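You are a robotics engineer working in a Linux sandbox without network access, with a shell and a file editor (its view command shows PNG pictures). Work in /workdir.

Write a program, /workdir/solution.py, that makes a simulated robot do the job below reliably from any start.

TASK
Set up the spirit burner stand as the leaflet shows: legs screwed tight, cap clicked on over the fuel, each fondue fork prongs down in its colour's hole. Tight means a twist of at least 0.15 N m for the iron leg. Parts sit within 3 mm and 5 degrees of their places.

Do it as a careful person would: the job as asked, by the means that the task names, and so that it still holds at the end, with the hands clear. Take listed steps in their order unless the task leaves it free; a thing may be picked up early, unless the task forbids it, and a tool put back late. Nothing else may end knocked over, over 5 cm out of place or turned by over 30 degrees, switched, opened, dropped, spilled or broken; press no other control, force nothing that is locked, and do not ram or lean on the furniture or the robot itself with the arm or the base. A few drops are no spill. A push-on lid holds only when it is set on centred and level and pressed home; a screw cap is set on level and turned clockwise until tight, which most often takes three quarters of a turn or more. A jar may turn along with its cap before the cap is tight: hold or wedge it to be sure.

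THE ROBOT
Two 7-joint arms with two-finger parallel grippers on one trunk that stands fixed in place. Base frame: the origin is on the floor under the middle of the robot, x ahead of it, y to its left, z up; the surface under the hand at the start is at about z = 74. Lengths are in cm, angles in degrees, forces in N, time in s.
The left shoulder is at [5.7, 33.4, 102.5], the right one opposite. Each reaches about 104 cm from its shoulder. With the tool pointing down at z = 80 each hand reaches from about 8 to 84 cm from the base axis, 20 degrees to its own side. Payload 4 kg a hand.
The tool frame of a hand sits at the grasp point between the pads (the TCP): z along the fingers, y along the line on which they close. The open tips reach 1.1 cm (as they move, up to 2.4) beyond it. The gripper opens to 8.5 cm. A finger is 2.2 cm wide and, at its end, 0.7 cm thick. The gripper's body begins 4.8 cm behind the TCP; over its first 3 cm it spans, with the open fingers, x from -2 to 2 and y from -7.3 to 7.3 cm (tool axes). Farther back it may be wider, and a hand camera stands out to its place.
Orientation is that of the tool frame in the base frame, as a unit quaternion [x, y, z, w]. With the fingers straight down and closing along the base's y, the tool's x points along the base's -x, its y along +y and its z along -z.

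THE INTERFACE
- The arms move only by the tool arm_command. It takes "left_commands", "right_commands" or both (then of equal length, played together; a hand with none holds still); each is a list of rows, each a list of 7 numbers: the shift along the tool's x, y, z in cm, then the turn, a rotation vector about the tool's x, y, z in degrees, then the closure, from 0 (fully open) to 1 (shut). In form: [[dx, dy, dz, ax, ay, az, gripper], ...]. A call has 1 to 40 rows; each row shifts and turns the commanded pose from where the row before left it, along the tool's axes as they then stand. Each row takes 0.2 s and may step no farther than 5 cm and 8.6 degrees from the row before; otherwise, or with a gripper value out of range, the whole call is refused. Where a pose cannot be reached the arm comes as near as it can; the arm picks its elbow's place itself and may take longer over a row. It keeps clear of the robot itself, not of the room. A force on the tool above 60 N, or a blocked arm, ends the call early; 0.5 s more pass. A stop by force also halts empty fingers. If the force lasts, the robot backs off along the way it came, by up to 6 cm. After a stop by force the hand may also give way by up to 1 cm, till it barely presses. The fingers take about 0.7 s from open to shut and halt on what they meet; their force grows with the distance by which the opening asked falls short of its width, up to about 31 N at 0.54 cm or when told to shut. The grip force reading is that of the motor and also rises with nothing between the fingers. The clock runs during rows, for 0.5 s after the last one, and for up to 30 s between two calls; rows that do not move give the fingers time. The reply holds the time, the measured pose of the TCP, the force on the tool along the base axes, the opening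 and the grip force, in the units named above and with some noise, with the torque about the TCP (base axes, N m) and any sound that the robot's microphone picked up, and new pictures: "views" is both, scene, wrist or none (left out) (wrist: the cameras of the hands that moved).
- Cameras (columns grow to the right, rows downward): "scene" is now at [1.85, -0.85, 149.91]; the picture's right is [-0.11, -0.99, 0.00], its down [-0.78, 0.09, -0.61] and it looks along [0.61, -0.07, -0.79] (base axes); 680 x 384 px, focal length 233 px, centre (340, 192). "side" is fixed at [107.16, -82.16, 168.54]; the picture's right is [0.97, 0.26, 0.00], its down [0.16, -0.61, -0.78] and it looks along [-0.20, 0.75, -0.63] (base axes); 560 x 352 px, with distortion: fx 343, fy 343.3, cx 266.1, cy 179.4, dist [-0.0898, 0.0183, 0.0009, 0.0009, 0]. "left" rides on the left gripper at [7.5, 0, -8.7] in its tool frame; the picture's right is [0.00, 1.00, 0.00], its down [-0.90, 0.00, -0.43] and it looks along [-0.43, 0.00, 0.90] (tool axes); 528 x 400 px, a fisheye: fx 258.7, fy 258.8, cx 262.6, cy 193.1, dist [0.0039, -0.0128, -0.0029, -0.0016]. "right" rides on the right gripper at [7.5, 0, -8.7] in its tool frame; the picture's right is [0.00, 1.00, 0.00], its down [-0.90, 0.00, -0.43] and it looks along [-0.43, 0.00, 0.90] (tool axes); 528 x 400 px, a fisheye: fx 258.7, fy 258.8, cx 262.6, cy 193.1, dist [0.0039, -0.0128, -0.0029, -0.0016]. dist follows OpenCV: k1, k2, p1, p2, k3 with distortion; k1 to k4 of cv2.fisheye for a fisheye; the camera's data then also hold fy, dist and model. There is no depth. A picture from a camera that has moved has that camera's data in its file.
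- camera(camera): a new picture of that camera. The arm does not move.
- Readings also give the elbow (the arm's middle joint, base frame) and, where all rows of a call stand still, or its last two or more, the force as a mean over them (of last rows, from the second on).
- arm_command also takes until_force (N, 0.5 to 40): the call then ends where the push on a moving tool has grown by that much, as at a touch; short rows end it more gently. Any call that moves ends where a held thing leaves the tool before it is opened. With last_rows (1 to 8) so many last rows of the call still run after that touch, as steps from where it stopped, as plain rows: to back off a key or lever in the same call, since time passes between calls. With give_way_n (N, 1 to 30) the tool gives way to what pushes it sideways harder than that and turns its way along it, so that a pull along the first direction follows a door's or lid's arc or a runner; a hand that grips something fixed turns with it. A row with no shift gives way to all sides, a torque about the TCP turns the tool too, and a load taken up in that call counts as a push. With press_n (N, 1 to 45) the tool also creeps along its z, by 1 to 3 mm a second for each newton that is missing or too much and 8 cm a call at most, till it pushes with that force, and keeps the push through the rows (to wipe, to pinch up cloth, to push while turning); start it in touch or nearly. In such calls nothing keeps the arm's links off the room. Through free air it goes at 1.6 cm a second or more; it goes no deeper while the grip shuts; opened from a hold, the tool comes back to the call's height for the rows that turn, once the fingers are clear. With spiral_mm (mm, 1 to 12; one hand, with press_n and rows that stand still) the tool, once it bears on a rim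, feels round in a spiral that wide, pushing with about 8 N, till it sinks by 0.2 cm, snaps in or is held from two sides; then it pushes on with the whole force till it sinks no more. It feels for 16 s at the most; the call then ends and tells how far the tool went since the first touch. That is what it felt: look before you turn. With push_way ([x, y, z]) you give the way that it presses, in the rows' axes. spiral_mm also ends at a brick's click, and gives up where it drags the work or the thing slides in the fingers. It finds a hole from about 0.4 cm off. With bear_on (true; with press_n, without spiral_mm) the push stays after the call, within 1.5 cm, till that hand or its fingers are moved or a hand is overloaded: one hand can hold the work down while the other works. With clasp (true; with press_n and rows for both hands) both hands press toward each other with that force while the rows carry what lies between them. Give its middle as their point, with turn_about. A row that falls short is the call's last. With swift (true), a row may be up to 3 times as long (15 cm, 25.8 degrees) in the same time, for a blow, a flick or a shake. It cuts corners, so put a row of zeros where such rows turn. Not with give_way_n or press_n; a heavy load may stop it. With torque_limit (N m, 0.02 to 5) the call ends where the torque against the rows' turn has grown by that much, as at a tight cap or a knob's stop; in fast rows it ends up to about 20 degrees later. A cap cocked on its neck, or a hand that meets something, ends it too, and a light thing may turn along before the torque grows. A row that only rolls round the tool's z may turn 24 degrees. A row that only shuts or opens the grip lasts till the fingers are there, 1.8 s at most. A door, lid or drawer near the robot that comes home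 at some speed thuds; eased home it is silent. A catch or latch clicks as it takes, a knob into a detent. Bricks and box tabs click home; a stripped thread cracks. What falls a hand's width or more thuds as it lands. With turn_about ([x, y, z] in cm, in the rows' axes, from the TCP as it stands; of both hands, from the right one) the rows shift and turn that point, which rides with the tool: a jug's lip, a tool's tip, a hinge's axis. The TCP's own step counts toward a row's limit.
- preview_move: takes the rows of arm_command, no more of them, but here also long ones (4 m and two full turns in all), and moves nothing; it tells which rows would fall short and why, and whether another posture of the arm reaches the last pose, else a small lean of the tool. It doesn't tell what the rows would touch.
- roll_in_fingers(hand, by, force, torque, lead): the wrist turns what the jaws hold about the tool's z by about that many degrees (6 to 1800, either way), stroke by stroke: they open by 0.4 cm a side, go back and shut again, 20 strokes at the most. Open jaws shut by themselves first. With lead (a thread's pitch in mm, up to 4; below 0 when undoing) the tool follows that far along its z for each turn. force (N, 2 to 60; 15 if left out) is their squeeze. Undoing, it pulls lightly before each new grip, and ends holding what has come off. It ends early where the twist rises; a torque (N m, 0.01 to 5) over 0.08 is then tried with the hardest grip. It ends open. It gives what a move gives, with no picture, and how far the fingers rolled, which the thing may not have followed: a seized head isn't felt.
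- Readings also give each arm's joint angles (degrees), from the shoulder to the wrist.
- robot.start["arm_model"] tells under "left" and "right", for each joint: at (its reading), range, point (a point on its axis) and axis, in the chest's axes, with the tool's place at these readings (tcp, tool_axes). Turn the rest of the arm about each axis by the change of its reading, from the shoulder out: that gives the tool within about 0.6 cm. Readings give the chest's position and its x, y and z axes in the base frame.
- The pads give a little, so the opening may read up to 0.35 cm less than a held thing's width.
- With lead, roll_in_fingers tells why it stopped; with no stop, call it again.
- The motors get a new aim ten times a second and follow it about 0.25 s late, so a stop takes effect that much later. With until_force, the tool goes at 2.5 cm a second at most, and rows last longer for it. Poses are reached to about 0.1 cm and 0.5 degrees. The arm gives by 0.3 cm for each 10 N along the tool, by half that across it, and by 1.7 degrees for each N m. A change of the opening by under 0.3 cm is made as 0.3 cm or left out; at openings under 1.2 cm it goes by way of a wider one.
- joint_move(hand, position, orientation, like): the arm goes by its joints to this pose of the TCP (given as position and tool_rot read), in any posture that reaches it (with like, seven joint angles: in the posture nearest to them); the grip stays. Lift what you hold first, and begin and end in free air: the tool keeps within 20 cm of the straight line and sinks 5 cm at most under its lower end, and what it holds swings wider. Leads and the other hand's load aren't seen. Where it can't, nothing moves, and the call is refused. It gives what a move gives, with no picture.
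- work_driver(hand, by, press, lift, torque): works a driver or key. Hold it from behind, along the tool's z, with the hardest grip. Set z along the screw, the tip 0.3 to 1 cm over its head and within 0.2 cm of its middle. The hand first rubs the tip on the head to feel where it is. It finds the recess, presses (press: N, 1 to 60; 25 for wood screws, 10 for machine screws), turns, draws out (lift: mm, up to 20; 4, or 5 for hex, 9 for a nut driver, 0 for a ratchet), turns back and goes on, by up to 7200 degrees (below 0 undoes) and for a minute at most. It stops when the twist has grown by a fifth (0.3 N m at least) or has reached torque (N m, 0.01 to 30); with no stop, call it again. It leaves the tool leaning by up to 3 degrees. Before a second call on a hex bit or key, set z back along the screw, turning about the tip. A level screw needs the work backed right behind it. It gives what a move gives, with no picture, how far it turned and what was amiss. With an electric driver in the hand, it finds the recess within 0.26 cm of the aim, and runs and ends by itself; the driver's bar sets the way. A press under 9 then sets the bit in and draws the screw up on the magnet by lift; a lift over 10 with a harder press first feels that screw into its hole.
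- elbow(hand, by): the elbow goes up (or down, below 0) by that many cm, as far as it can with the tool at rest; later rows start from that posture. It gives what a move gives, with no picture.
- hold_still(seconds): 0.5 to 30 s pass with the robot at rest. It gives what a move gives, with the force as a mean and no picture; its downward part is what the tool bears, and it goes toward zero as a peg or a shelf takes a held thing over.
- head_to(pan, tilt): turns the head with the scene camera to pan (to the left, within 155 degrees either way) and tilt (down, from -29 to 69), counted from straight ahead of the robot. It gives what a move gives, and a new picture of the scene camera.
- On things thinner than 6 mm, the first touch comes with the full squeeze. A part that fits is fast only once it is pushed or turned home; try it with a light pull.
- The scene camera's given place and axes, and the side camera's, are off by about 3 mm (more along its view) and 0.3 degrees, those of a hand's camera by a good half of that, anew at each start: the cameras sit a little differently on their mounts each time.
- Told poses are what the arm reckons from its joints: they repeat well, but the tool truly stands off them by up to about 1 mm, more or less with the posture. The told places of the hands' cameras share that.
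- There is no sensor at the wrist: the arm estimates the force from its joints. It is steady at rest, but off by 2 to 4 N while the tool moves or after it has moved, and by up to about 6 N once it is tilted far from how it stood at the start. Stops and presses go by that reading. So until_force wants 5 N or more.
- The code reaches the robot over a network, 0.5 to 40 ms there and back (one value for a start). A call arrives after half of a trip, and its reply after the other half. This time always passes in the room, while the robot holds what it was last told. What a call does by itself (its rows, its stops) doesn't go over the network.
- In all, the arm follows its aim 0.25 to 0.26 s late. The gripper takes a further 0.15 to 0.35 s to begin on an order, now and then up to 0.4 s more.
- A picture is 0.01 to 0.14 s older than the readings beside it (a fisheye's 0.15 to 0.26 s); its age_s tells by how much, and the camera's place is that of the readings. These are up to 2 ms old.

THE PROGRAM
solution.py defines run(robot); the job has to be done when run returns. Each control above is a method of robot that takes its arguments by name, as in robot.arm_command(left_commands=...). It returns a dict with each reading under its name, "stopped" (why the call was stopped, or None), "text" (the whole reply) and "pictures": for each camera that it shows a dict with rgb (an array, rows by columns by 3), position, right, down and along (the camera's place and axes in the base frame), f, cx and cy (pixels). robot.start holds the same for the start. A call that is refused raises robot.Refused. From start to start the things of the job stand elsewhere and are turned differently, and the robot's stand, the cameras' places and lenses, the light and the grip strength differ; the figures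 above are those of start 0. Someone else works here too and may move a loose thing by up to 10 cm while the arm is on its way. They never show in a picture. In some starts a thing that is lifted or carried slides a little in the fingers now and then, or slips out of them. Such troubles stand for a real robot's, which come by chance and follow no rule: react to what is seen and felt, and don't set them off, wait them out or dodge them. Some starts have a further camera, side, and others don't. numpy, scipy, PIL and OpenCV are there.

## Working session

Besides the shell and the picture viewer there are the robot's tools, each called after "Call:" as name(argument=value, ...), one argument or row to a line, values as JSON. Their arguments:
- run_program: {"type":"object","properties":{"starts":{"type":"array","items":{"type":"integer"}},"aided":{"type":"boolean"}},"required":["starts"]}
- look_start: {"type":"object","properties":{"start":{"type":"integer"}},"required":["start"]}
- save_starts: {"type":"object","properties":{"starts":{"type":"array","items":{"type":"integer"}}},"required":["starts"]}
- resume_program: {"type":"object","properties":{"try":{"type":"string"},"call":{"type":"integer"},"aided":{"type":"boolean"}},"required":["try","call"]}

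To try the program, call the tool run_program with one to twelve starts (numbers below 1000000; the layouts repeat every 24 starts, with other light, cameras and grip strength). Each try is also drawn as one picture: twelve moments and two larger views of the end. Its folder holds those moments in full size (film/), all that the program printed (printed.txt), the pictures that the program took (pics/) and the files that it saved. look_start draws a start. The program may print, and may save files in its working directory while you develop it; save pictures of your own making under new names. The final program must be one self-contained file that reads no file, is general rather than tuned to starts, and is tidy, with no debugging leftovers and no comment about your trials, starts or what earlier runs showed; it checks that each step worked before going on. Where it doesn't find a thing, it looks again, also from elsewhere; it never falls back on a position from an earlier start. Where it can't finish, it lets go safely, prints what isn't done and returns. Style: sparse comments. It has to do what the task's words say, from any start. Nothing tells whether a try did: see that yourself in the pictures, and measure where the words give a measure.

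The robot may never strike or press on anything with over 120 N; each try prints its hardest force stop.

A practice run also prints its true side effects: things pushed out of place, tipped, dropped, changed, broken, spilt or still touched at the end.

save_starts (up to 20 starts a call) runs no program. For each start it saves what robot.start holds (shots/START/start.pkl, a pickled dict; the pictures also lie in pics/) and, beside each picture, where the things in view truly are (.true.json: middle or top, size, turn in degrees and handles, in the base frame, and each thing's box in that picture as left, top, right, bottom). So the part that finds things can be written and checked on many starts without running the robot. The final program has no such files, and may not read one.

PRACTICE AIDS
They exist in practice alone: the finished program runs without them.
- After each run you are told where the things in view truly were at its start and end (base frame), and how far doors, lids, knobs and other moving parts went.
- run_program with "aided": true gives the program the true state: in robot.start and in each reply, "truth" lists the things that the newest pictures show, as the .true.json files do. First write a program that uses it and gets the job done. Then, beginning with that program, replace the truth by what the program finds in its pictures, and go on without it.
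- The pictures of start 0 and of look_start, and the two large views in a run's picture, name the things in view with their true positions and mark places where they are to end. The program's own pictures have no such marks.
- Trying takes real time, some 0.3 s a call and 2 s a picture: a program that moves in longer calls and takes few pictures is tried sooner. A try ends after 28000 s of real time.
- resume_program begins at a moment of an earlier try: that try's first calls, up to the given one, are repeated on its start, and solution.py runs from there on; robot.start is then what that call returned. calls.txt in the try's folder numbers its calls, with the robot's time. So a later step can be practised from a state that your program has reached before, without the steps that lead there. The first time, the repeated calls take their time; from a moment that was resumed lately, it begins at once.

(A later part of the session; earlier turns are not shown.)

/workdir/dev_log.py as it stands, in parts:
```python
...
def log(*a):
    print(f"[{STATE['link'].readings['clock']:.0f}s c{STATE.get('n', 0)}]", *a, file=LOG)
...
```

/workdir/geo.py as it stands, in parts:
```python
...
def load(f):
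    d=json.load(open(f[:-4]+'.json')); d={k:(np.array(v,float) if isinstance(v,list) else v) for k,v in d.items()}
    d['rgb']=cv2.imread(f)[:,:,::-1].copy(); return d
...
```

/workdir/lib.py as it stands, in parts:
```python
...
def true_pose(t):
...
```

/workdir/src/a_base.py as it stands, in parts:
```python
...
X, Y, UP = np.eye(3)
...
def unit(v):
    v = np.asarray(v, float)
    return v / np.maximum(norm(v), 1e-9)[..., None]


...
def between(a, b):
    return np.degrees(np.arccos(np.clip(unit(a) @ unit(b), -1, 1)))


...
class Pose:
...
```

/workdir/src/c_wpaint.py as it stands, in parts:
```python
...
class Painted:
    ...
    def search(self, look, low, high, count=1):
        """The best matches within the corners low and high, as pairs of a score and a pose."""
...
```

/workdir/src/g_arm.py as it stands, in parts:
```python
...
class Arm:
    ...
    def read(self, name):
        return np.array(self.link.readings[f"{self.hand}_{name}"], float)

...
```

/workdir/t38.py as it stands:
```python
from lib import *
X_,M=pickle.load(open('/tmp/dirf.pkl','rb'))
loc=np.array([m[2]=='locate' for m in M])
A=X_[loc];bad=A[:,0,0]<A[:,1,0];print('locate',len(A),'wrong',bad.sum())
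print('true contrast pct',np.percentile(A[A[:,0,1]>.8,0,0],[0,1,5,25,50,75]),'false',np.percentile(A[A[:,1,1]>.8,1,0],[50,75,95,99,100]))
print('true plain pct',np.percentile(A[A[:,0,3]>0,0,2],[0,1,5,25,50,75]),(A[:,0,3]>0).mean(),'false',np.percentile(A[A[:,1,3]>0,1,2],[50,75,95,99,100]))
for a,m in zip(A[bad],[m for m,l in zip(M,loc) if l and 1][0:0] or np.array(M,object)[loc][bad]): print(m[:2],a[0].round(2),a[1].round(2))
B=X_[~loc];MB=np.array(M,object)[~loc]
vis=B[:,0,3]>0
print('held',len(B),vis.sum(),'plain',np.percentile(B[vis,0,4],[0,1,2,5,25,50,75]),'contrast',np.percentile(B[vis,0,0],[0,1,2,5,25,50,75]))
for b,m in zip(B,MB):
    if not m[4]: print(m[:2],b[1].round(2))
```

```bash
cd /workdir && cat >> t38.py <<'E'
for b,m in zip(B,MB):
    if m[4] and b[0,3] and b[0,4]<.85: print('low',m[:2],m[3],b[0].round(2))
E
python t38.py | grep low
```

```text
low ['024_start6' 647] red fork [0.06 1.   0.22 1.   0.73]
low ['025_start1' 990] blue fork [0.08 1.   0.39 1.   0.69]
low ['025_start1' 1081] blue fork [0.11 1.   0.46 1.   0.83]
low ['025_start1' 1195] blue fork [0.14 1.   0.34 1.   0.83]
low ['025_start14' 607] red fork [0.08 1.   0.82 1.   0.77]
low ['026_start18' 684] yellow fork [0.28 1.   0.11 1.   0.11]
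low ['026_start18' 690] yellow fork [0.45 1.   0.72 1.   0.72]
low ['026_start18' 693] yellow fork [0.54 1.   0.48 1.   0.48]
low ['026_start23' 636] red fork [0.25 1.   0.71 1.   0.71]
low ['026_start23' 758] green fork [0.51 1.   0.8  1.   0.8 ]
low ['027_start12' 1052] blue fork [0.3  1.   1.11 1.   0.34]
low ['027_start6' 930] blue fork [0.19 1.   0.94 1.   0.61]
low ['027_start7' 914] yellow fork [0.83 1.   0.85 1.   0.85]
```

```bash
cd /workdir && python vw.py 026_start18 684:yellowf 690:yellowf 693:yellowf && cp v/a.png v/b.png && python vw.py 027_start12 1052:bluef 1055:bluef 1046:bluef; grep -n "c10[45][0-9]\]" runs/027_start12/log.txt | cut -c1-150;  grep -n "c6[89][0-9]\]" runs/026_start18/log.txt | cut -c1-150
```

```text
362:[1794s c1040]   grasped 1.07
363:[1797s c1043]     fit blue fork hand 1.00/57 [ 0.   -0.02  0.01 -0.04 -0.   -0.  ] sd [0.01 0.02 0.02 0.14 0.15 0.2 ]
364:[1808s c1052]     fit blue fork hand 0.71/55 [ 0.    0.01  0.03  0.06 -0.    0.  ] sd [0.01 0.02 0.02 0.16 0.15 0.2 ]
365:[1808s c1052]     fit blue fork hand 0.77/57 [ 0.   -0.01  0.03  0.28 -0.    0.01] sd [0.06 0.02 0.04 0.2  0.5  0.5 ]
366:[1808s c1052]     fit board aim 0.90/226 [-0.01  0.01 -0.   -0.   -0.    0.03] sd [0.02 0.02 0.   0.   0.   0.12]
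367:[1811s c1055]     fit blue fork hand 0.67/54 [ 0.    0.04  0.    0.08 -0.    0.01] sd [0.01 0.03 0.02 0.17 0.15 0.2 ]
368:[1811s c1055]     fit blue fork hand 0.78/54 [ 0.   -0.02  0.    0.49 -0.    0.01] sd [0.06 0.02 0.04 0.21 0.5  0.5 ]
369:[1811s c1055]     fit blue fork hand 0.78/54 [-0.   -0.01 -0.8   0.5   0.01  0.01] sd [0.06 0.02 0.04 0.21 0.5  0.5 ]
370:[1811s c1055]     fit blue fork hand 0.52/50 [ 0.   -0.   -0.    0.45 -0.    0.01] sd [0.06 0.02 0.8  0.21 0.5  0.5 ]
371:[1811s c1055]     fit blue fork hand 0.78/54 [ 0.   -0.02  0.8   0.48 -0.02  0.01] sd [0.06 0.03 0.04 0.21 0.5  0.5 ]
372:[1811s c1055]     fit blue fork hand 0.36/70 [ 0.   -0.01 -0.11  0.41  0.    0.01] sd [0.06 0.03 0.08 0.23 0.5  0.5 ]
373:[1811s c1055]     fit board aim 0.87/447 [-0.02  0.   -0.   -0.   -0.    0.06] sd [0.01 0.02 0.   0.   0.   0.09]
236:[1257s c681]   grasped 1.08
237:[1260s c684]     fit yellow fork hand 0.90/61 [-0.    0.01  0.   -0.   -0.   -0.06] sd [0.01 0.01 0.06 0.2  0.15 0.12]
238:[1274s c690]     fit yellow fork hand 0.75/63 [ 0.   -0.03  0.05  0.08  0.    0.  ] sd [0.01 0.02 0.02 0.14 0.15 0.2 ]
239:[1274s c690]     fit yellow fork hand 0.81/63 [-0.02  0.    0.08  0.35 -1.02 -0.01] sd [0.15 0.02 0.1  0.14 6.91 0.5 ]
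240:[1274s c690]     fit board aim 0.95/62 [-0.   -0.02  0.    0.    0.   -0.06] sd [0.08 0.03 0.   0.   0.   0.44]
241:[1276s c693]     fit yellow fork hand 0.73/63 [-0.    0.    0.01  0.04  0.   -0.  ] sd [0.01 0.02 0.02 0.15 0.15 0.2 ]
242:[1276s c693]     fit yellow fork hand 0.81/63 [-0.02  0.01 -0.01  0.13  0.99 -0.01] sd [0.15 0.02 0.09 0.19 7.25 0.5 ]
243:[1276s c693]     fit board aim 0.96/126 [-0.01 -0.    0.   -0.    0.   -0.07] sd [0.05 0.02 0.   0.   0.   0.3 ]Traceback (most recent call last):
  File "/workdir/vw.py", line 30, in <module>
    r=rs[-1] if name else rs[0]
      ~~^^^^
IndexError: list index out of range
```

View /workdir/v/b.png

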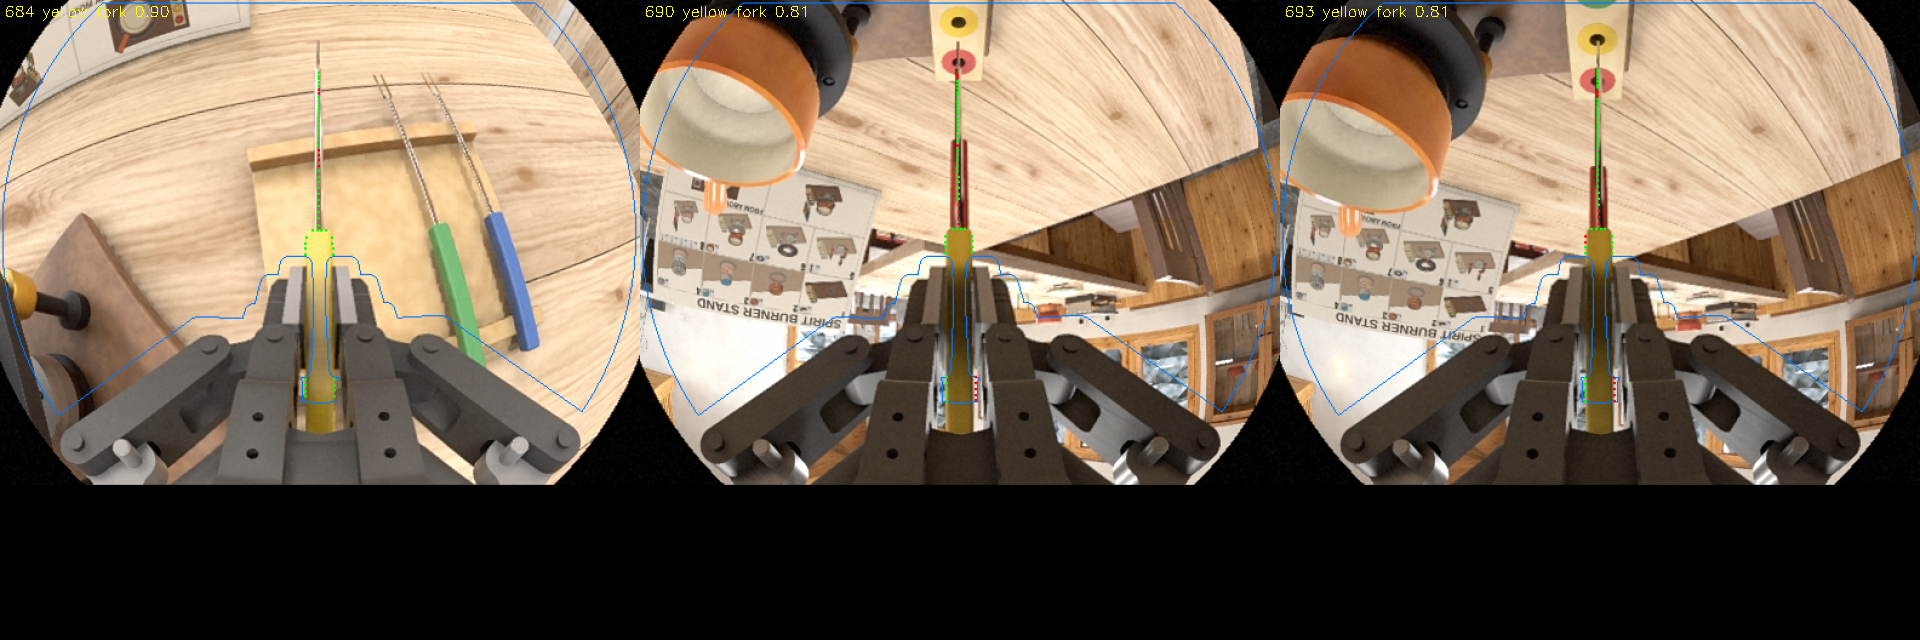

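```bash
cd /workdir && grep -n "" runs/027_start7/log.txt | sed -n '/DONE fuel tin/,/DONE burner cap/p' | cut -c1-200; echo; for p in "burner cup" "fuel tin" "burner cap" "leg" "pot ring" caquelon fork; do echo -n "$p: "; grep -h "LOWERED.*$p" runs/02[4-7]*/log.txt | sed 's/ off.*//; s/.* //' | sort -g | awk '{a[NR]=$1} END{print NR, a[1],a[2],a[3],a[int(NR/2)],a[NR-3],a[NR-2],a[NR-1],a[NR]}'; done; python - <<'E'
import glob,re
tot=[]
for f in glob.glob('/workdir/runs/02[4-7]*/log.txt'):
    s=0
    for l in open(f):
        m=re.search(r"fingers rolled: ([\d.]+)",l)
        if m:
            s+=float(m[1])
            if 'rose to' in l: tot.append(round(s));s=0
print(sorted(tot))
E
```

```text
76:[324s c253] DONE fuel tin [ 0.  -0.   2.4] -30.0 lean 0.0
77:[334s c258] survey unsure: [] missing: []
78:[334s c258] grasp burner cap right cost 3.5 tilt 0 to [65.99 -8.61 77.4 ]
79:[345s c265]   locate burner cap True 0.87/127 at [50.26 21.73 76.2 ] by [-0.1  -0.03  0.  ] 0.0deg
80:[348s c268]   locate burner cap True 0.87/127 at [50.3  21.73 76.2 ] by [0.04 0.   0.  ] 0.0deg
81:[351s c271]   locate burner cap True 0.92/127 at [50.29 21.73 76.2 ] by [-0.01  0.    0.  ] 0.0deg
82:[356s c276]   grasped 5.65
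83:[358s c279]     fit burner cap hand 0.91/91 [ 0.01 -0.    0.03 -0.01 -0.01 -0.  ] sd [0.01 0.01 0.02 0.19 0.14 0.2 ]
84:[363s c283]     fit burner cap hand 0.88/91 [ 0.   -0.    0.   -0.03  0.01 -0.  ] sd [0.01 0.02 0.02 0.19 0.14 0.2 ]
85:[363s c283]     fit board aim 0.87/225 [-0.09  0.05  0.    0.    0.    0.13] sd [0.01 0.01 0.   0.   0.   0.1 ]
86:[363s c283]     fit burner cup aim 0.76/68 [ 0.05 -0.03  0.    0.    0.    0.  ] sd [0.02 0.02 0.   0.   0.   0.  ]
87:[367s c286]     fit burner cap hand 0.77/91 [ 0.01 -0.01 -0.02 -0.01 -0.02  0.  ] sd [0.01 0.01 0.02 0.19 0.14 0.2 ]
88:[367s c286]     fit burner cap hand 0.93/90 [ 0.09 -0.   -0.11 -0.02  0.55  0.  ] sd [0.03 0.01 0.04 0.38 0.4  0.5 ]
89:[367s c286]     fit board aim 0.84/392 [ 0.01  0.01  0.    0.    0.   -0.01] sd [0.01 0.01 0.   0.   0.   0.07]
90:[367s c286]     fit burner cup aim 0.73/81 [ 0.04 -0.04  0.    0.    0.    0.  ] sd [0.02 0.02 0.   0.   0.   0.  ]
91:[374s c292]   LOWERED burner cap 1.07 off [-0.02 -0.07] F [-0.9 -2.3  2.7]
92:[384s c293]   stopped arm_command stopped in row 8 (right hand): it sank and bears again, or is held from two sides; the commanded pose is now the measured one
93:[384s c293]   spiral ['the right tool went since the first touch: [-0.43, 0.27, -0.59]', 'stopped in row 8 (right hand): it sank and bears again, or is held from two sides; the commanded pose is no
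94:[388s c295] !! 388 s: the cap does not click
95:[399s c302]     fit burner cap hand 0.21/90 [-0.   -0.01 -0.03 -0.   -0.01 -0.  ] sd [0.01 0.03 0.03 0.2  0.15 0.2 ]
96:[399s c302]     fit burner cap hand 0.31/90 [-0.08 -0.04 -0.03 -0.01  5.81 -0.  ] sd [0.09 0.03 0.1  0.44 0.93 0.5 ]
97:[399s c302]     fit burner cap hand 0.33/90 [-0.14 -0.06 -0.48  0.06 11.04 -0.01] sd [0.1  0.04 0.13 0.46 0.94 0.5 ]
98:[399s c302]     fit burner cap hand 0.37/103 [-0.18 -0.02 -0.01 -0.02  8.32  0.  ] sd [0.07 0.04 0.11 0.47 0.93 0.5 ]
99:[399s c302]     fit burner cap hand 0.31/88 [-0.05 -0.04  0.26 -0.04  0.58 -0.  ] sd [0.11 0.03 0.1  0.47 1.   0.5 ]
100:[399s c302]     fit burner cap hand 0.73/66 [-0.07 -0.01 -0.23 -0.06 -9.42 -0.  ] sd [0.04 0.02 0.04 0.45 0.49 0.5 ]
101:[402s c303]   LOWERED burner cap 1.83 off [0.01 0.  ] F [-2.  -1.3  5. ]
102:[406s c306] !! the burner cap met something on the way down
103:[416s c311] survey unsure: [('burner cap', [52.0, 9.0])] missing: []
104:[424s c316]   locate burner cap True 0.93/130 at [51.69  8.95 76.2 ] by [-0.33 -0.14 -1.82] 120.1deg
105:[424s c316] grasp burner cap right cost 3.6 tilt 0 to [65.95 -8.6  77.4 ]
106:[441s c324]   locate burner cap True 0.94/127 at [51.7   8.93 76.2 ] by [ 0.01 -0.03  0.  ] 0.0deg
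107:[444s c327]   locate burner cap True 0.90/127 at [51.7  8.9 76.2] by [ 0.   -0.03  0.  ] 0.0deg
108:[447s c330]   locate burner cap True 0.95/127 at [51.67  8.88 76.2 ] by [-0.03 -0.01  0.  ] 0.0deg
109:[452s c335]   grasped 5.6
110:[455s c338]     fit burner cap hand 0.49/92 [ 0.    0.02  0.14  0.01 -0.   -0.  ] sd [0.01 0.02 0.02 0.2  0.15 0.2 ]
111:[455s c338]     fit burner cap hand 0.90/90 [ 0.13 -0.01  0.03 -0.11 -0.2  -0.  ] sd [0.03 0.02 0.04 0.4  0.46 0.5 ]
112:[458s c342]     fit burner cap hand 0.96/90 [ 0.    0.   -0.01 -0.01 -0.04  0.  ] sd [0.01 0.01 0.02 0.19 0.14 0.2 ]
113:[458s c342]     fit board aim 0.88/187 [ 0.04 -0.08 -0.   -0.   -0.   -0.11] sd [0.01 0.01 0.   0.   0.   0.09]
114:[458s c342]     fit burner cup aim 0.86/66 [ 0.01  0.06 -0.   -0.    0.   -0.  ] sd [0.03 0.02 0.   0.   0.   0.  ]
115:[462s c345]     fit burner cap hand 0.92/90 [ 0.01 -0.   -0.   -0.01 -0.02  0.  ] sd [0.01 0.01 0.02 0.19 0.14 0.2 ]
116:[462s c345]     fit board aim 0.85/324 [-0.01  0.02 -0.    0.   -0.    0.05] sd [0.01 0.01 0.   0.   0.   0.08]
117:[462s c345]     fit burner cup aim 0.82/78 [ 0.01  0.05 -0.   -0.    0.   -0.  ] sd [0.02 0.02 0.   0.   0.   0.  ]
118:[469s c351]   LOWERED burner cap 1.03 off [-0.02 -0.01] F [-0.3 -1.4  5.3]
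119:[482s c352]   stopped arm_command stopped in row 8 (right hand): it sank and bears again, or is held from two sides; the commanded pose is now the measured one
120:[482s c352]   spiral ['the right tool went since the first touch: [-0.37, -0.04, -0.63]', 'stopped in row 8 (right hand): it sank and bears again, or is held from two sides; the commanded pose is 
121:[484s c353]   heard snap arm_command
122:[489s c358]   locate burner cap True 0.87/126 at [65.98 -8.6  79.6 ] by [0.05 0.01 0.  ] 0.0deg
123:[489s c358] DONE burner cap [-0.   0.   3.4] -150.0 lean 0.0

burner cup: 40 -0.69 -0.61 -0.06 0.06 0.46 0.48 0.49 0.50
fuel tin: 39 0.02 0.03 0.03 0.48 0.73 0.74 0.77 1.08
burner cap: 42 -0.21 0.07 0.08 0.77 1.10 1.24 1.33 1.83
leg: 245 -0.23 -0.16 -0.14 0.30 0.98 1.00 1.02 1.22
pot ring: 33 0.01 0.03 0.03 0.10 0.93 0.93 0.95 0.98
caquelon: 35 -0.02 0.08 0.12 0.19 0.25 0.28 0.52 0.65
fork: 237 -5.33 -3.12 -2.30 -0.04 5.00 5.01 5.02 5.05
[1404, 1404, 1409, 1409, 1409, 1409, 1410, 1410, 1410, 1410, 1410, 1410, 1410, 1410, 1410, 1411, 1411, 1411, 1413, 1413, 1413, 1413, 1413, 1413, 1413, 1413, 1413, 1413, 1413, 1413, 1413, 1413, 1413, 1415, 1415, 1415, 1415, 1415, 1415, 1415, 1416, 1416, 1416, 1416, 1416, 1416, 1416, 1416, 1419, 1419, 1419, 1419, 1419, 1419, 1420, 1420, 1420, 1420, 1420, 1420, 1420, 1421, 1421, 1423, 1424, 1425, 1425, 1425, 1425, 1426, 1426, 1426, 1426, 1426, 1426, 1426, 1428, 1428, 1429, 1429, 1429, 1429, 1429, 1429, 1430, 1430, 1430, 1430, 1430, 1431, 1431, 1432, 1433, 1433, 1434, 1436, 1439, 1444, 1715, 2338]
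```

```bash
cd /workdir && python - <<'E'
import glob,re
for f in sorted(glob.glob('/workdir/runs/02[4-7]*/log.txt')):
    L=open(f).read().split('\n');o=[]
    on=False
    for l in L:
        if 'DONE fuel tin' in l: on=True
        if not on: continue
        if 'LOWERED burner cap' in l: o.append(l.split('cap')[1].split('F')[0].replace('off','').strip())
        if 'spiral' in l: o.append('SP'+re.search(r'touch: (\[.*?\])',l)[1]+('held' if 'two sides' in l else l.split('hand): ')[-1][:25]))
        if 'heard' in l: o.append(l.split('heard')[1].split()[0])
        if '!!' in l: o.append('!!'+l.split('!!')[1][-30:])
        if 'DONE burner cap' in l: break
    print(f.split('/')[3],' | '.join(o))
E
```

```text
024_start11 
024_start12 !!56 s: the burner cap has moved | 1.06  [0.04 0.03] | SP[-0.22, 0.1, -0.99][328s c249]   spiral ['th | snap
024_start3 1.10  [0.   0.12] | SP[-0.24, -0.02, -0.84]held | snap
024_start5 0.98  [0.05 0.  ] | SP[-0.01, -0.03, -0.74]held | snap
024_start6 0.97  [-0.04  0.03] | SP[0.13, 0.14, -0.54]held | snap
024_start7 0.98  [0.02 0.01] | SP[-0.25, -0.08, -0.61]held | !! 469 s: the cap does not click | -0.21  [ 0.01 -0.01] | 0.89  [0.09 0.11] | SP[0.24, 0.12, -0.18][556s c403]   spiral ['th | 1.33  [0.08 0.1 ] | SP[0.08, 0.3, -0.88]held | snap
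024_start8 1.24  [-0.   -0.06] | SP[0.07, -0.21, -0.87]held | snap
024_start9 0.12  [ 0.05 -0.  ] | snap
025_start0 1.04  [0.08 0.07] | SP[-0.06, -0.07, -0.62]held | snap
025_start1 !!07 s: the burner cap has moved | 0.18  [ 0.09 -0.  ] | snap
025_start10 0.57  [0.07 0.04] | snap
025_start11 0.18  [0.05 0.04] | snap
025_start13 0.15  [ 0.03 -0.05] | snap
025_start14 0.16  [-0.05  0.03] | snap
025_start4 1.08  [0.03 0.02] | SP[-0.03, -0.25, -0.86]held | snap
025_start9 0.07  [0.07 0.01] | snap
026_start1 0.08  [ 0.01 -0.03] | snap
026_start16 0.15  [ 0.07 -0.01] | snap
026_start17 0.18  [0.   0.03] | snap
026_start18 1.02  [0.06 0.06] | SP[-0.03, -0.26, -0.87]held | snap
026_start19 1.05  [0.06 0.05] | SP[-0.12, -0.08, -0.86]held | snap
026_start20 1.02  [-0.03 -0.02] | SP[0.12, 0.17, 0.04]held | snap
026_start21 0.12  [-0.01  0.01] | snap
026_start22 0.17  [-0.03 -0.01] | snap
026_start23 0.77  [0.04 0.06] | SP[-0.1, -0.27, 0.06]held | snap
026_start9 0.95  [ 0.03 -0.06] | SP[-0.02, 0.24, -0.03][294s c211]   spiral ['th | 0.13  [-0.02  0.  ] | snap
027_start12 0.17  [-0.02 -0.06] | snap
027_start16 1.00  [0.05 0.01] | SP[0.04, -0.03, -0.8]held | snap
027_start17 0.80  [-0.    0.04] | SP[-0.24, 0.07, -0.05][261s c186]   spiral ['th | 1.05  [-0.04 -0.01] | SP[-0.1, -0.09, -0.87]held | snap
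027_start2 0.09  [0.01 0.06] | snap
027_start20 1.06  [0.03 0.03] | SP[-0.04, 0.02, -0.73]held | snap
027_start23 0.14  [0.02 0.01] | snap
027_start5 0.14  [ 0.   -0.02] | snap
027_start6 0.17  [ 0.   -0.01] | snap
027_start7 1.07  [-0.02 -0.07] | SP[-0.43, 0.27, -0.59]held | !! 388 s: the cap does not click | 1.83  [0.01 0.  ] | !! met something on the way down | 1.03  [-0.02 -0.01] | SP[-0.37, -0.04, -0.63]held | snap
027_start9 !!49 s: the burner cap has moved | 0.11  [ 0.1  -0.04] | snap
```

```bash
cd /workdir && cat > t39.py <<'E'
# aim error of round parts against truth, in the tool's level axes
from vw import *
import re
names={'burner cap':('burner cup','burner cup'),'fuel tin':('burner cup','burner cup'),'burner cup':('board','fondue board')}
rows={n:[] for n in names}
for d in sorted(glob.glob(f'runs/{sys.argv[1]}_*')):
    f=open(d+'/views.pkl','rb');R=[]
    while True:
        try: r=pickle.load(f)
        except EOFError: break
        if r['n']>520: break
        r.pop('png');r.pop('free');R.append(r)
    L=open(d+'/log.txt').read().split('\n')
    for i,l in enumerate(L):
        m=re.search(r'c(\d+)\]   LOWERED (burner cap|fuel tin|burner cup) (\S+)',l)
        if not m or 'aim' not in L[i-1]: continue
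        n,name=int(m[1]),m[2];a,ta=names[name]
        rs=[r for r in R if r['n']<n and r['name']==a];r=rs[-1]
        T={t['name']:t for t in r['truth'] or []}
        if name not in T or ta not in T: continue
        part=Pose(*r['world'][name]);anc=Pose(*r['pose']);tool=Pose(*r['tool'])
        ay=unit(tool.R[:,1]*[1,1,0]);ax=unit(tool.R[:,0]*[1,1,0]);B=np.array([ax,ay,UP])
        ep=B@(part@(T[name]['size'][2]/2*UP)-T[name]['centre']);ea=B@(anc.p-true_pose(T[ta]).p)
        sp=re.search(r'touch: (\[.*?\])',L[i+1]+L[i+2]);sp=(B@eval(sp[1])).round(2) if sp else ''
        rows[name].append(np.r_[ep,ea,ep-ea])
        if name=='burner cap': print(d[5:],n,m[3],'part',ep.round(2),'anchor',ea.round(2),'rel',(ep-ea)[:2].round(2),'tilt',T[name]['tilt'],round(between(tool.z,-UP)),sp)
for n,r in rows.items(): print(n,len(r),np.median(r,0).round(2),np.std(r,0).round(2))
E
python t39.py '02[4-7]'
```

```text
024_start12 248 1.06 part [ 0.05 -0.07  0.03] anchor [ 0.07  0.09 -0.  ] rel [-0.01 -0.16] tilt 0 0 [-0.05 -0.24 -0.99]
024_start3 186 1.10 part [ 0.04 -0.04  0.11] anchor [-0.25 -0.29  0.  ] rel [0.29 0.25] tilt 0 0 [ 0.24 -0.05 -0.84]
024_start5 289 0.98 part [-0.01  0.02  0.08] anchor [ 0.16 -0.05  0.  ] rel [-0.17  0.07] tilt 0 0 [ 0.02 -0.02 -0.74]
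024_start6 234 0.97 part [ 0.15 -0.05 -0.01] anchor [ 0.36 -0.03 -0.  ] rel [-0.21 -0.01] tilt 0 13 [ 0.07  0.18 -0.54]
024_start7 342 0.98 part [-0.01 -0.02  0.06] anchor [0.   0.12 0.  ] rel [-0.01 -0.14] tilt 1 1 [-0.13 -0.23 -0.61]
024_start7 402 0.89 part [-0.06 -0.04 -0.05] anchor [0.04 0.16 0.  ] rel [-0.1 -0.2] tilt 1 1 [ 0.25  0.1  -0.18]
024_start7 415 1.33 part [ 0.19 -0.    0.32] anchor [0.05 0.15 0.  ] rel [ 0.13 -0.15] tilt 2 5 [ 0.28 -0.14 -0.88]
024_start8 193 1.24 part [ 0.13 -0.06  0.16] anchor [ 0.23  0.09 -0.  ] rel [-0.1  -0.15] tilt 2 10 [-0.17 -0.14 -0.87]
024_start9 184 0.12 part [ 0.07  0.02 -0.02] anchor [0.1 0.1 0. ] rel [-0.03 -0.07] tilt 1 1 
025_start0 273 1.04 part [0.11 0.05 0.07] anchor [ 0.11 -0.02 -0.  ] rel [0.   0.06] tilt 1 12 [-0.09 -0.01 -0.62]
025_start1 194 0.18 part [0.08 0.04 0.08] anchor [ 0.12 -0.08 -0.  ] rel [-0.04  0.12] tilt 0 0 
025_start10 179 0.57 part [ 0.02  0.   -0.1 ] anchor [ 0.04  0.01 -0.  ] rel [-0.02 -0.  ] tilt 0 0 
025_start11 215 0.18 part [0.1  0.06 0.03] anchor [ 0.06 -0.04 -0.  ] rel [0.04 0.1 ] tilt 0 0 
025_start13 199 0.15 part [ 0.06  0.06 -0.01] anchor [ 0.05  0.01 -0.  ] rel [0.01 0.06] tilt 0 1 
025_start14 179 0.16 part [-0.03 -0.05  0.04] anchor [ 0.04 -0.03 -0.  ] rel [-0.07 -0.02] tilt 1 8 
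025_start4 181 1.08 part [ 0.08 -0.05  0.11] anchor [ 0.19 -0.04  0.  ] rel [-0.11 -0.01] tilt 1 12 [-0.25 -0.   -0.86]
025_start9 180 0.07 part [ 0.01 -0.04 -0.01] anchor [ 0.05  0.09 -0.  ] rel [-0.04 -0.13] tilt 0 0 
026_start1 179 0.08 part [ 0.02 -0.   -0.08] anchor [ 0.09 -0.   -0.  ] rel [-0.07  0.  ] tilt 0 0 
026_start16 177 0.15 part [-0.1  -0.03  0.03] anchor [-0.01  0.02 -0.  ] rel [-0.09 -0.05] tilt 0 12 
026_start17 212 0.18 part [ 0.16 -0.01  0.04] anchor [ 0.14  0.11 -0.  ] rel [ 0.03 -0.12] tilt 1 12 
026_start18 212 1.02 part [ 0.01  0.02 -0.  ] anchor [ 0.12 -0.01 -0.  ] rel [-0.1   0.03] tilt 0 0 [-0.13 -0.23 -0.87]
026_start19 184 1.05 part [0.02 0.16 0.08] anchor [-0.06  0.28 -0.  ] rel [ 0.08 -0.12] tilt 0 0 [-0.14 -0.05 -0.86]
026_start20 181 1.02 part [0.05 0.02 0.13] anchor [0.02 0.01 0.  ] rel [0.03 0.  ] tilt 0 0 [-0.03  0.21  0.04]
026_start21 278 0.12 part [-0.01  0.04 -0.04] anchor [ 0.08 -0.05 -0.  ] rel [-0.1   0.09] tilt 0 0 
026_start22 176 0.17 part [ 0.06 -0.03  0.  ] anchor [-0.01  0.06 -0.  ] rel [ 0.07 -0.1 ] tilt 0 0 
026_start23 280 0.77 part [-0.06 -0.04  0.01] anchor [-0.01 -0.11 -0.  ] rel [-0.05  0.07] tilt 0 0 [-0.06 -0.28  0.06]
026_start9 210 0.95 part [ 0.03  0.02 -0.02] anchor [ 0.08  0.06 -0.  ] rel [-0.05 -0.04] tilt 0 0 [-0.17  0.17 -0.03]
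026_start9 223 0.13 part [ 0.02 -0.03  0.03] anchor [ 0.02  0.05 -0.  ] rel [ 0.   -0.08] tilt 1 0 
027_start12 199 0.17 part [ 0.05 -0.04  0.02] anchor [ 0.12 -0.12 -0.  ] rel [-0.08  0.08] tilt 0 0 
027_start16 177 1.00 part [-0.1   0.02 -0.01] anchor [ 0.01  0.01 -0.  ] rel [-0.11  0.01] tilt 0 12 [-0.04  0.03 -0.8 ]
027_start17 185 0.80 part [0.17 0.02 0.02] anchor [ 0.13  0.12 -0.  ] rel [ 0.03 -0.1 ] tilt 0 12 [ 0.07 -0.24 -0.05]
027_start17 198 1.05 part [ 0.13  0.05 -0.  ] anchor [ 0.03  0.08 -0.  ] rel [ 0.09 -0.03] tilt 0 12 [-0.09 -0.1  -0.87]
027_start2 181 0.09 part [ 0.03  0.02 -0.01] anchor [ 0.13 -0.02 -0.  ] rel [-0.1   0.04] tilt 0 0 
027_start20 179 1.06 part [0.13 0.   0.05] anchor [-0.    0.03  0.  ] rel [ 0.13 -0.03] tilt 0 0 [ 0.04  0.   -0.73]
027_start23 247 0.14 part [-0.09 -0.04  0.03] anchor [-0.03 -0.07 -0.  ] rel [-0.07  0.02] tilt 0 0 
027_start5 270 0.14 part [ 0.02 -0.04  0.  ] anchor [ 0.   -0.01  0.  ] rel [ 0.02 -0.02] tilt 0 0 
027_start6 234 0.17 part [ 0.17 -0.02  0.08] anchor [ 0.12 -0.08 -0.  ] rel [0.05 0.06] tilt 0 12 
027_start7 292 1.07 part [0.11 0.04 0.04] anchor [ 0.03 -0.04 -0.  ] rel [0.08 0.08] tilt 0 0 [ 0.49 -0.12 -0.59]
027_start7 351 1.03 part [ 0.07 -0.01  0.09] anchor [ 0.03  0.08 -0.  ] rel [ 0.04 -0.1 ] tilt 0 0 [-0.37 -0.06 -0.63]
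027_start9 223 0.11 part [ 0.04 -0.01  0.01] anchor [-0.03  0.12 -0.  ] rel [ 0.07 -0.13] tilt 0 0 
burner cap 40 [ 0.04 -0.01  0.03  0.05  0.01 -0.   -0.01 -0.02  0.03] [0.07 0.04 0.07 0.09 0.1  0.   0.09 0.09 0.07]
fuel tin 35 [ 0.01 -0.02 -0.02  0.05  0.02 -0.   -0.05 -0.03 -0.  ] [0.08 0.03 0.1  0.07 0.06 0.05 0.08 0.06 0.11]
burner cup 35 [-0.02 -0.    0.    0.07  0.   -0.   -0.09 -0.    0.  ] [0.07 0.06 0.08 0.06 0.04 0.   0.06 0.06 0.08]
```

```bash
cd /workdir && grep -E "LOWERED.* -([1-9]|0\.[3-9])[0-9.]* off" -A3 runs/02[4-7]*/log.txt | cut -c1-190 | head -60
```

```text
runs/024_start12/log.txt:[1270s c691]   LOWERED red fork -3.12 off [-0.18  0.75] F [-1.8 -0.7 -0.8]
runs/024_start12/log.txt-[1273s c695]   locate red fork True 0.88/129 at [53.53 30.24 74.55] by [ 0.78 -0.66 -0.  ] 3.0deg
runs/024_start12/log.txt-[1273s c695] grasp red fork left cost 3.5 tilt 45 to [48.95 10.67 76.05]
runs/024_start12/log.txt-[1283s c701]   locate red fork True 0.89/153 at [53.53 30.25 74.55] by [ 0.    0.01 -0.  ] 0.1deg
--
runs/024_start5/log.txt:[1490s c819]   LOWERED yellow fork -5.33 off [-2.04 -0.54] F [0.  2.3 2. ]
runs/024_start5/log.txt-[1494s c823]   locate yellow fork True 0.98/153 at [52.68 32.72 74.55] by [ 2.18 -0.28  0.  ] 1.7deg
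runs/024_start5/log.txt-[1494s c823] grasp yellow fork right cost 6.9 tilt 45 to [ 62.9  -17.06  76.05]
runs/024_start5/log.txt-[1521s c834]   locate yellow fork True 0.97/153 at [52.73 32.85 74.55] by [0.05 0.12 0.  ] 0.3deg
--
runs/024_start6/log.txt:[1214s c648]   LOWERED red fork -2.30 off [0.31 0.45] F [-0.1  2.8  1. ]
runs/024_start6/log.txt-[1219s c652]   locate red fork True 0.76/129 at [52.35 10.37 74.55] by [ 0.35 -0.13  0.  ] 2.9deg
runs/024_start6/log.txt-[1219s c652] grasp red fork left cost 3.1 tilt 45 to [72.89  0.58 76.05]
runs/024_start6/log.txt-[1226s c657]   locate red fork True 0.90/153 at [52.34  9.79 74.55] by [-0.02 -0.57 -0.  ] 0.3deg
--
runs/024_start6/log.txt:[1314s c721]   LOWERED yellow fork -2.00 off [0.31 0.26] F [0.1 1.1 2.9]
runs/024_start6/log.txt-[1318s c725]   locate yellow fork True 0.73/129 at [52.24 10.5  74.55] by [ 0.24 -0.    0.  ] 0.7deg
runs/024_start6/log.txt-[1318s c725] grasp yellow fork left cost 3.2 tilt 45 to [67.   -0.79 76.05]
runs/024_start6/log.txt-[1325s c731]   locate yellow fork True 0.89/153 at [52.21  9.37 74.55] by [-0.03 -1.13 -0.  ] 0.0deg
--
runs/024_start6/log.txt:[1481s c840]   LOWERED green fork -0.43 off [ 0.09 -0.04] F [-1.1  0.7  5.7]
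runs/024_start6/log.txt-[1484s c844]   locate green fork True 0.83/149 at [52.08 16.28 74.55] by [ 0.08 -0.22 -0.  ] 0.4deg
runs/024_start6/log.txt-[1484s c844] grasp green fork left cost 3.5 tilt 45 to [62.88 -0.66 76.05]
runs/024_start6/log.txt-[1493s c850]   locate green fork True 1.00/153 at [52.12 16.08 74.55] by [ 0.03 -0.2  -0.  ] 0.3deg
--
runs/025_start1/log.txt:[1897s c1143]   LOWERED blue fork -0.50 off [ 0.13 -0.12] F [-1.1  0.4  1.9]
runs/025_start1/log.txt-[1901s c1147]   locate blue fork True 0.83/151 at [ 67.81 -27.7   74.55] by [ 0.06  0.2  -0.  ] 0.4deg
runs/025_start1/log.txt-[1901s c1147] grasp blue fork right cost 3.2 tilt 45 to [ 47.52 -10.51  76.05]
runs/025_start1/log.txt-[1909s c1152]   locate blue fork True 0.99/153 at [ 67.97 -27.48  74.55] by [ 0.16  0.22 -0.  ] 0.1deg
--
runs/026_start20/log.txt:[1604s c874]   LOWERED blue fork -0.62 off [ 0.07 -0.1 ] F [-1.  -0.1  4.2]
runs/026_start20/log.txt-[1608s c878]   locate blue fork True 0.83/151 at [ 43.06 -34.41  74.55] by [ 0.06  0.09 -0.  ] 0.5deg
runs/026_start20/log.txt-[1608s c878] grasp blue fork right cost 6.0 tilt 0 to [ 43.   -17.    74.55]
runs/026_start20/log.txt-[1642s c882]   locate blue fork True 0.85/152 at [ 43.05 -34.41  74.55] by [-0.01  0.   -0.  ] 0.1deg
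--
runs/026_start23/log.txt:[138s c97]   LOWERED burner cup -0.61 off [ 0.   -0.01] F [-0.8 -0.3 -1. ]
runs/026_start23/log.txt-[142s c101]   locate burner cup True 0.74/136 at [ 48.96 -18.09  76.  ] by [-0.04 -0.09  0.  ] 0.0deg
runs/026_start23/log.txt-[142s c101] grasp burner cup right cost 3.6 tilt 0 to [61.82  3.81 76.  ]
runs/026_start23/log.txt-[150s c106]   locate burner cup True 0.89/141 at [ 48.98 -18.1   76.  ] by [ 0.02 -0.01 -0.  ] 0.0deg
--
runs/026_start9/log.txt:[1196s c624]   LOWERED red fork -0.34 off [0.09 0.06] F [ 0.8 -0.3  2. ]
runs/026_start9/log.txt-[1199s c628]   locate red fork True 0.93/153 at [51.92 34.71 74.55] by [-0.08  0.21 -0.  ] 0.4deg
runs/026_start9/log.txt-[1199s c628] grasp red fork left cost 3.6 tilt 45 to [72.   -3.16 76.05]
runs/026_start9/log.txt-[1216s c634]   locate red fork True 1.00/153 at [51.96 34.65 74.55] by [ 0.04 -0.05 -0.  ] 0.2deg
--
runs/026_start9/log.txt:[1456s c790]   LOWERED green fork -0.39 off [ 0.07 -0.05] F [-0.7 -1.4  5.3]
runs/026_start9/log.txt-[1461s c794]   locate green fork True 0.82/153 at [51.91 34.59 74.55] by [-0.09  0.09 -0.  ] 0.7deg
runs/026_start9/log.txt-[1461s c794] grasp green fork left cost 3.4 tilt 45 to [69.29  4.58 76.05]
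runs/026_start9/log.txt-[1478s c800]   locate green fork True 0.96/153 at [51.99 34.49 74.55] by [ 0.08 -0.1  -0.  ] 0.2deg
--
runs/026_start9/log.txt:[1585s c870]   LOWERED blue fork -0.33 off [0.03 0.01] F [ 0.1 -1.   4.2]
runs/026_start9/log.txt-[1588s c874]   locate blue fork True 0.83/153 at [58.02 31.65 74.55] by [ 0.02  0.15 -0.  ] 0.3deg
runs/026_start9/log.txt-[1588s c874] grasp blue fork left cost 3.2 tilt 45 to [67.96  8.36 76.05]
runs/026_start9/log.txt-[1605s c880]   locate blue fork True 0.95/153 at [58.04 31.57 74.55] by [ 0.02 -0.08 -0.  ] 0.3deg
--
runs/027_start17/log.txt:[1495s c810]   LOWERED yellow fork -0.63 off [-0.01  0.02] F [ 3.2  3.4 -0.1]
runs/027_start17/log.txt-[1501s c817]   locate yellow fork False 0.27/112 at [65.71  2.75 93.46] by [-0.75  1.27 -0.09] 7.9deg
runs/027_start17/log.txt-[1517s c823]   locate yellow fork False 0.40/146 at [68.    1.39 93.47] by [ 1.68  0.01 -0.08] 16.1deg
runs/027_start17/log.txt-[1520s c826]   locate yellow fork False 0.24/145 at [66.8  -0.44 93.44] by [ 0.5  -1.72 -0.11] 7.7deg
--
```

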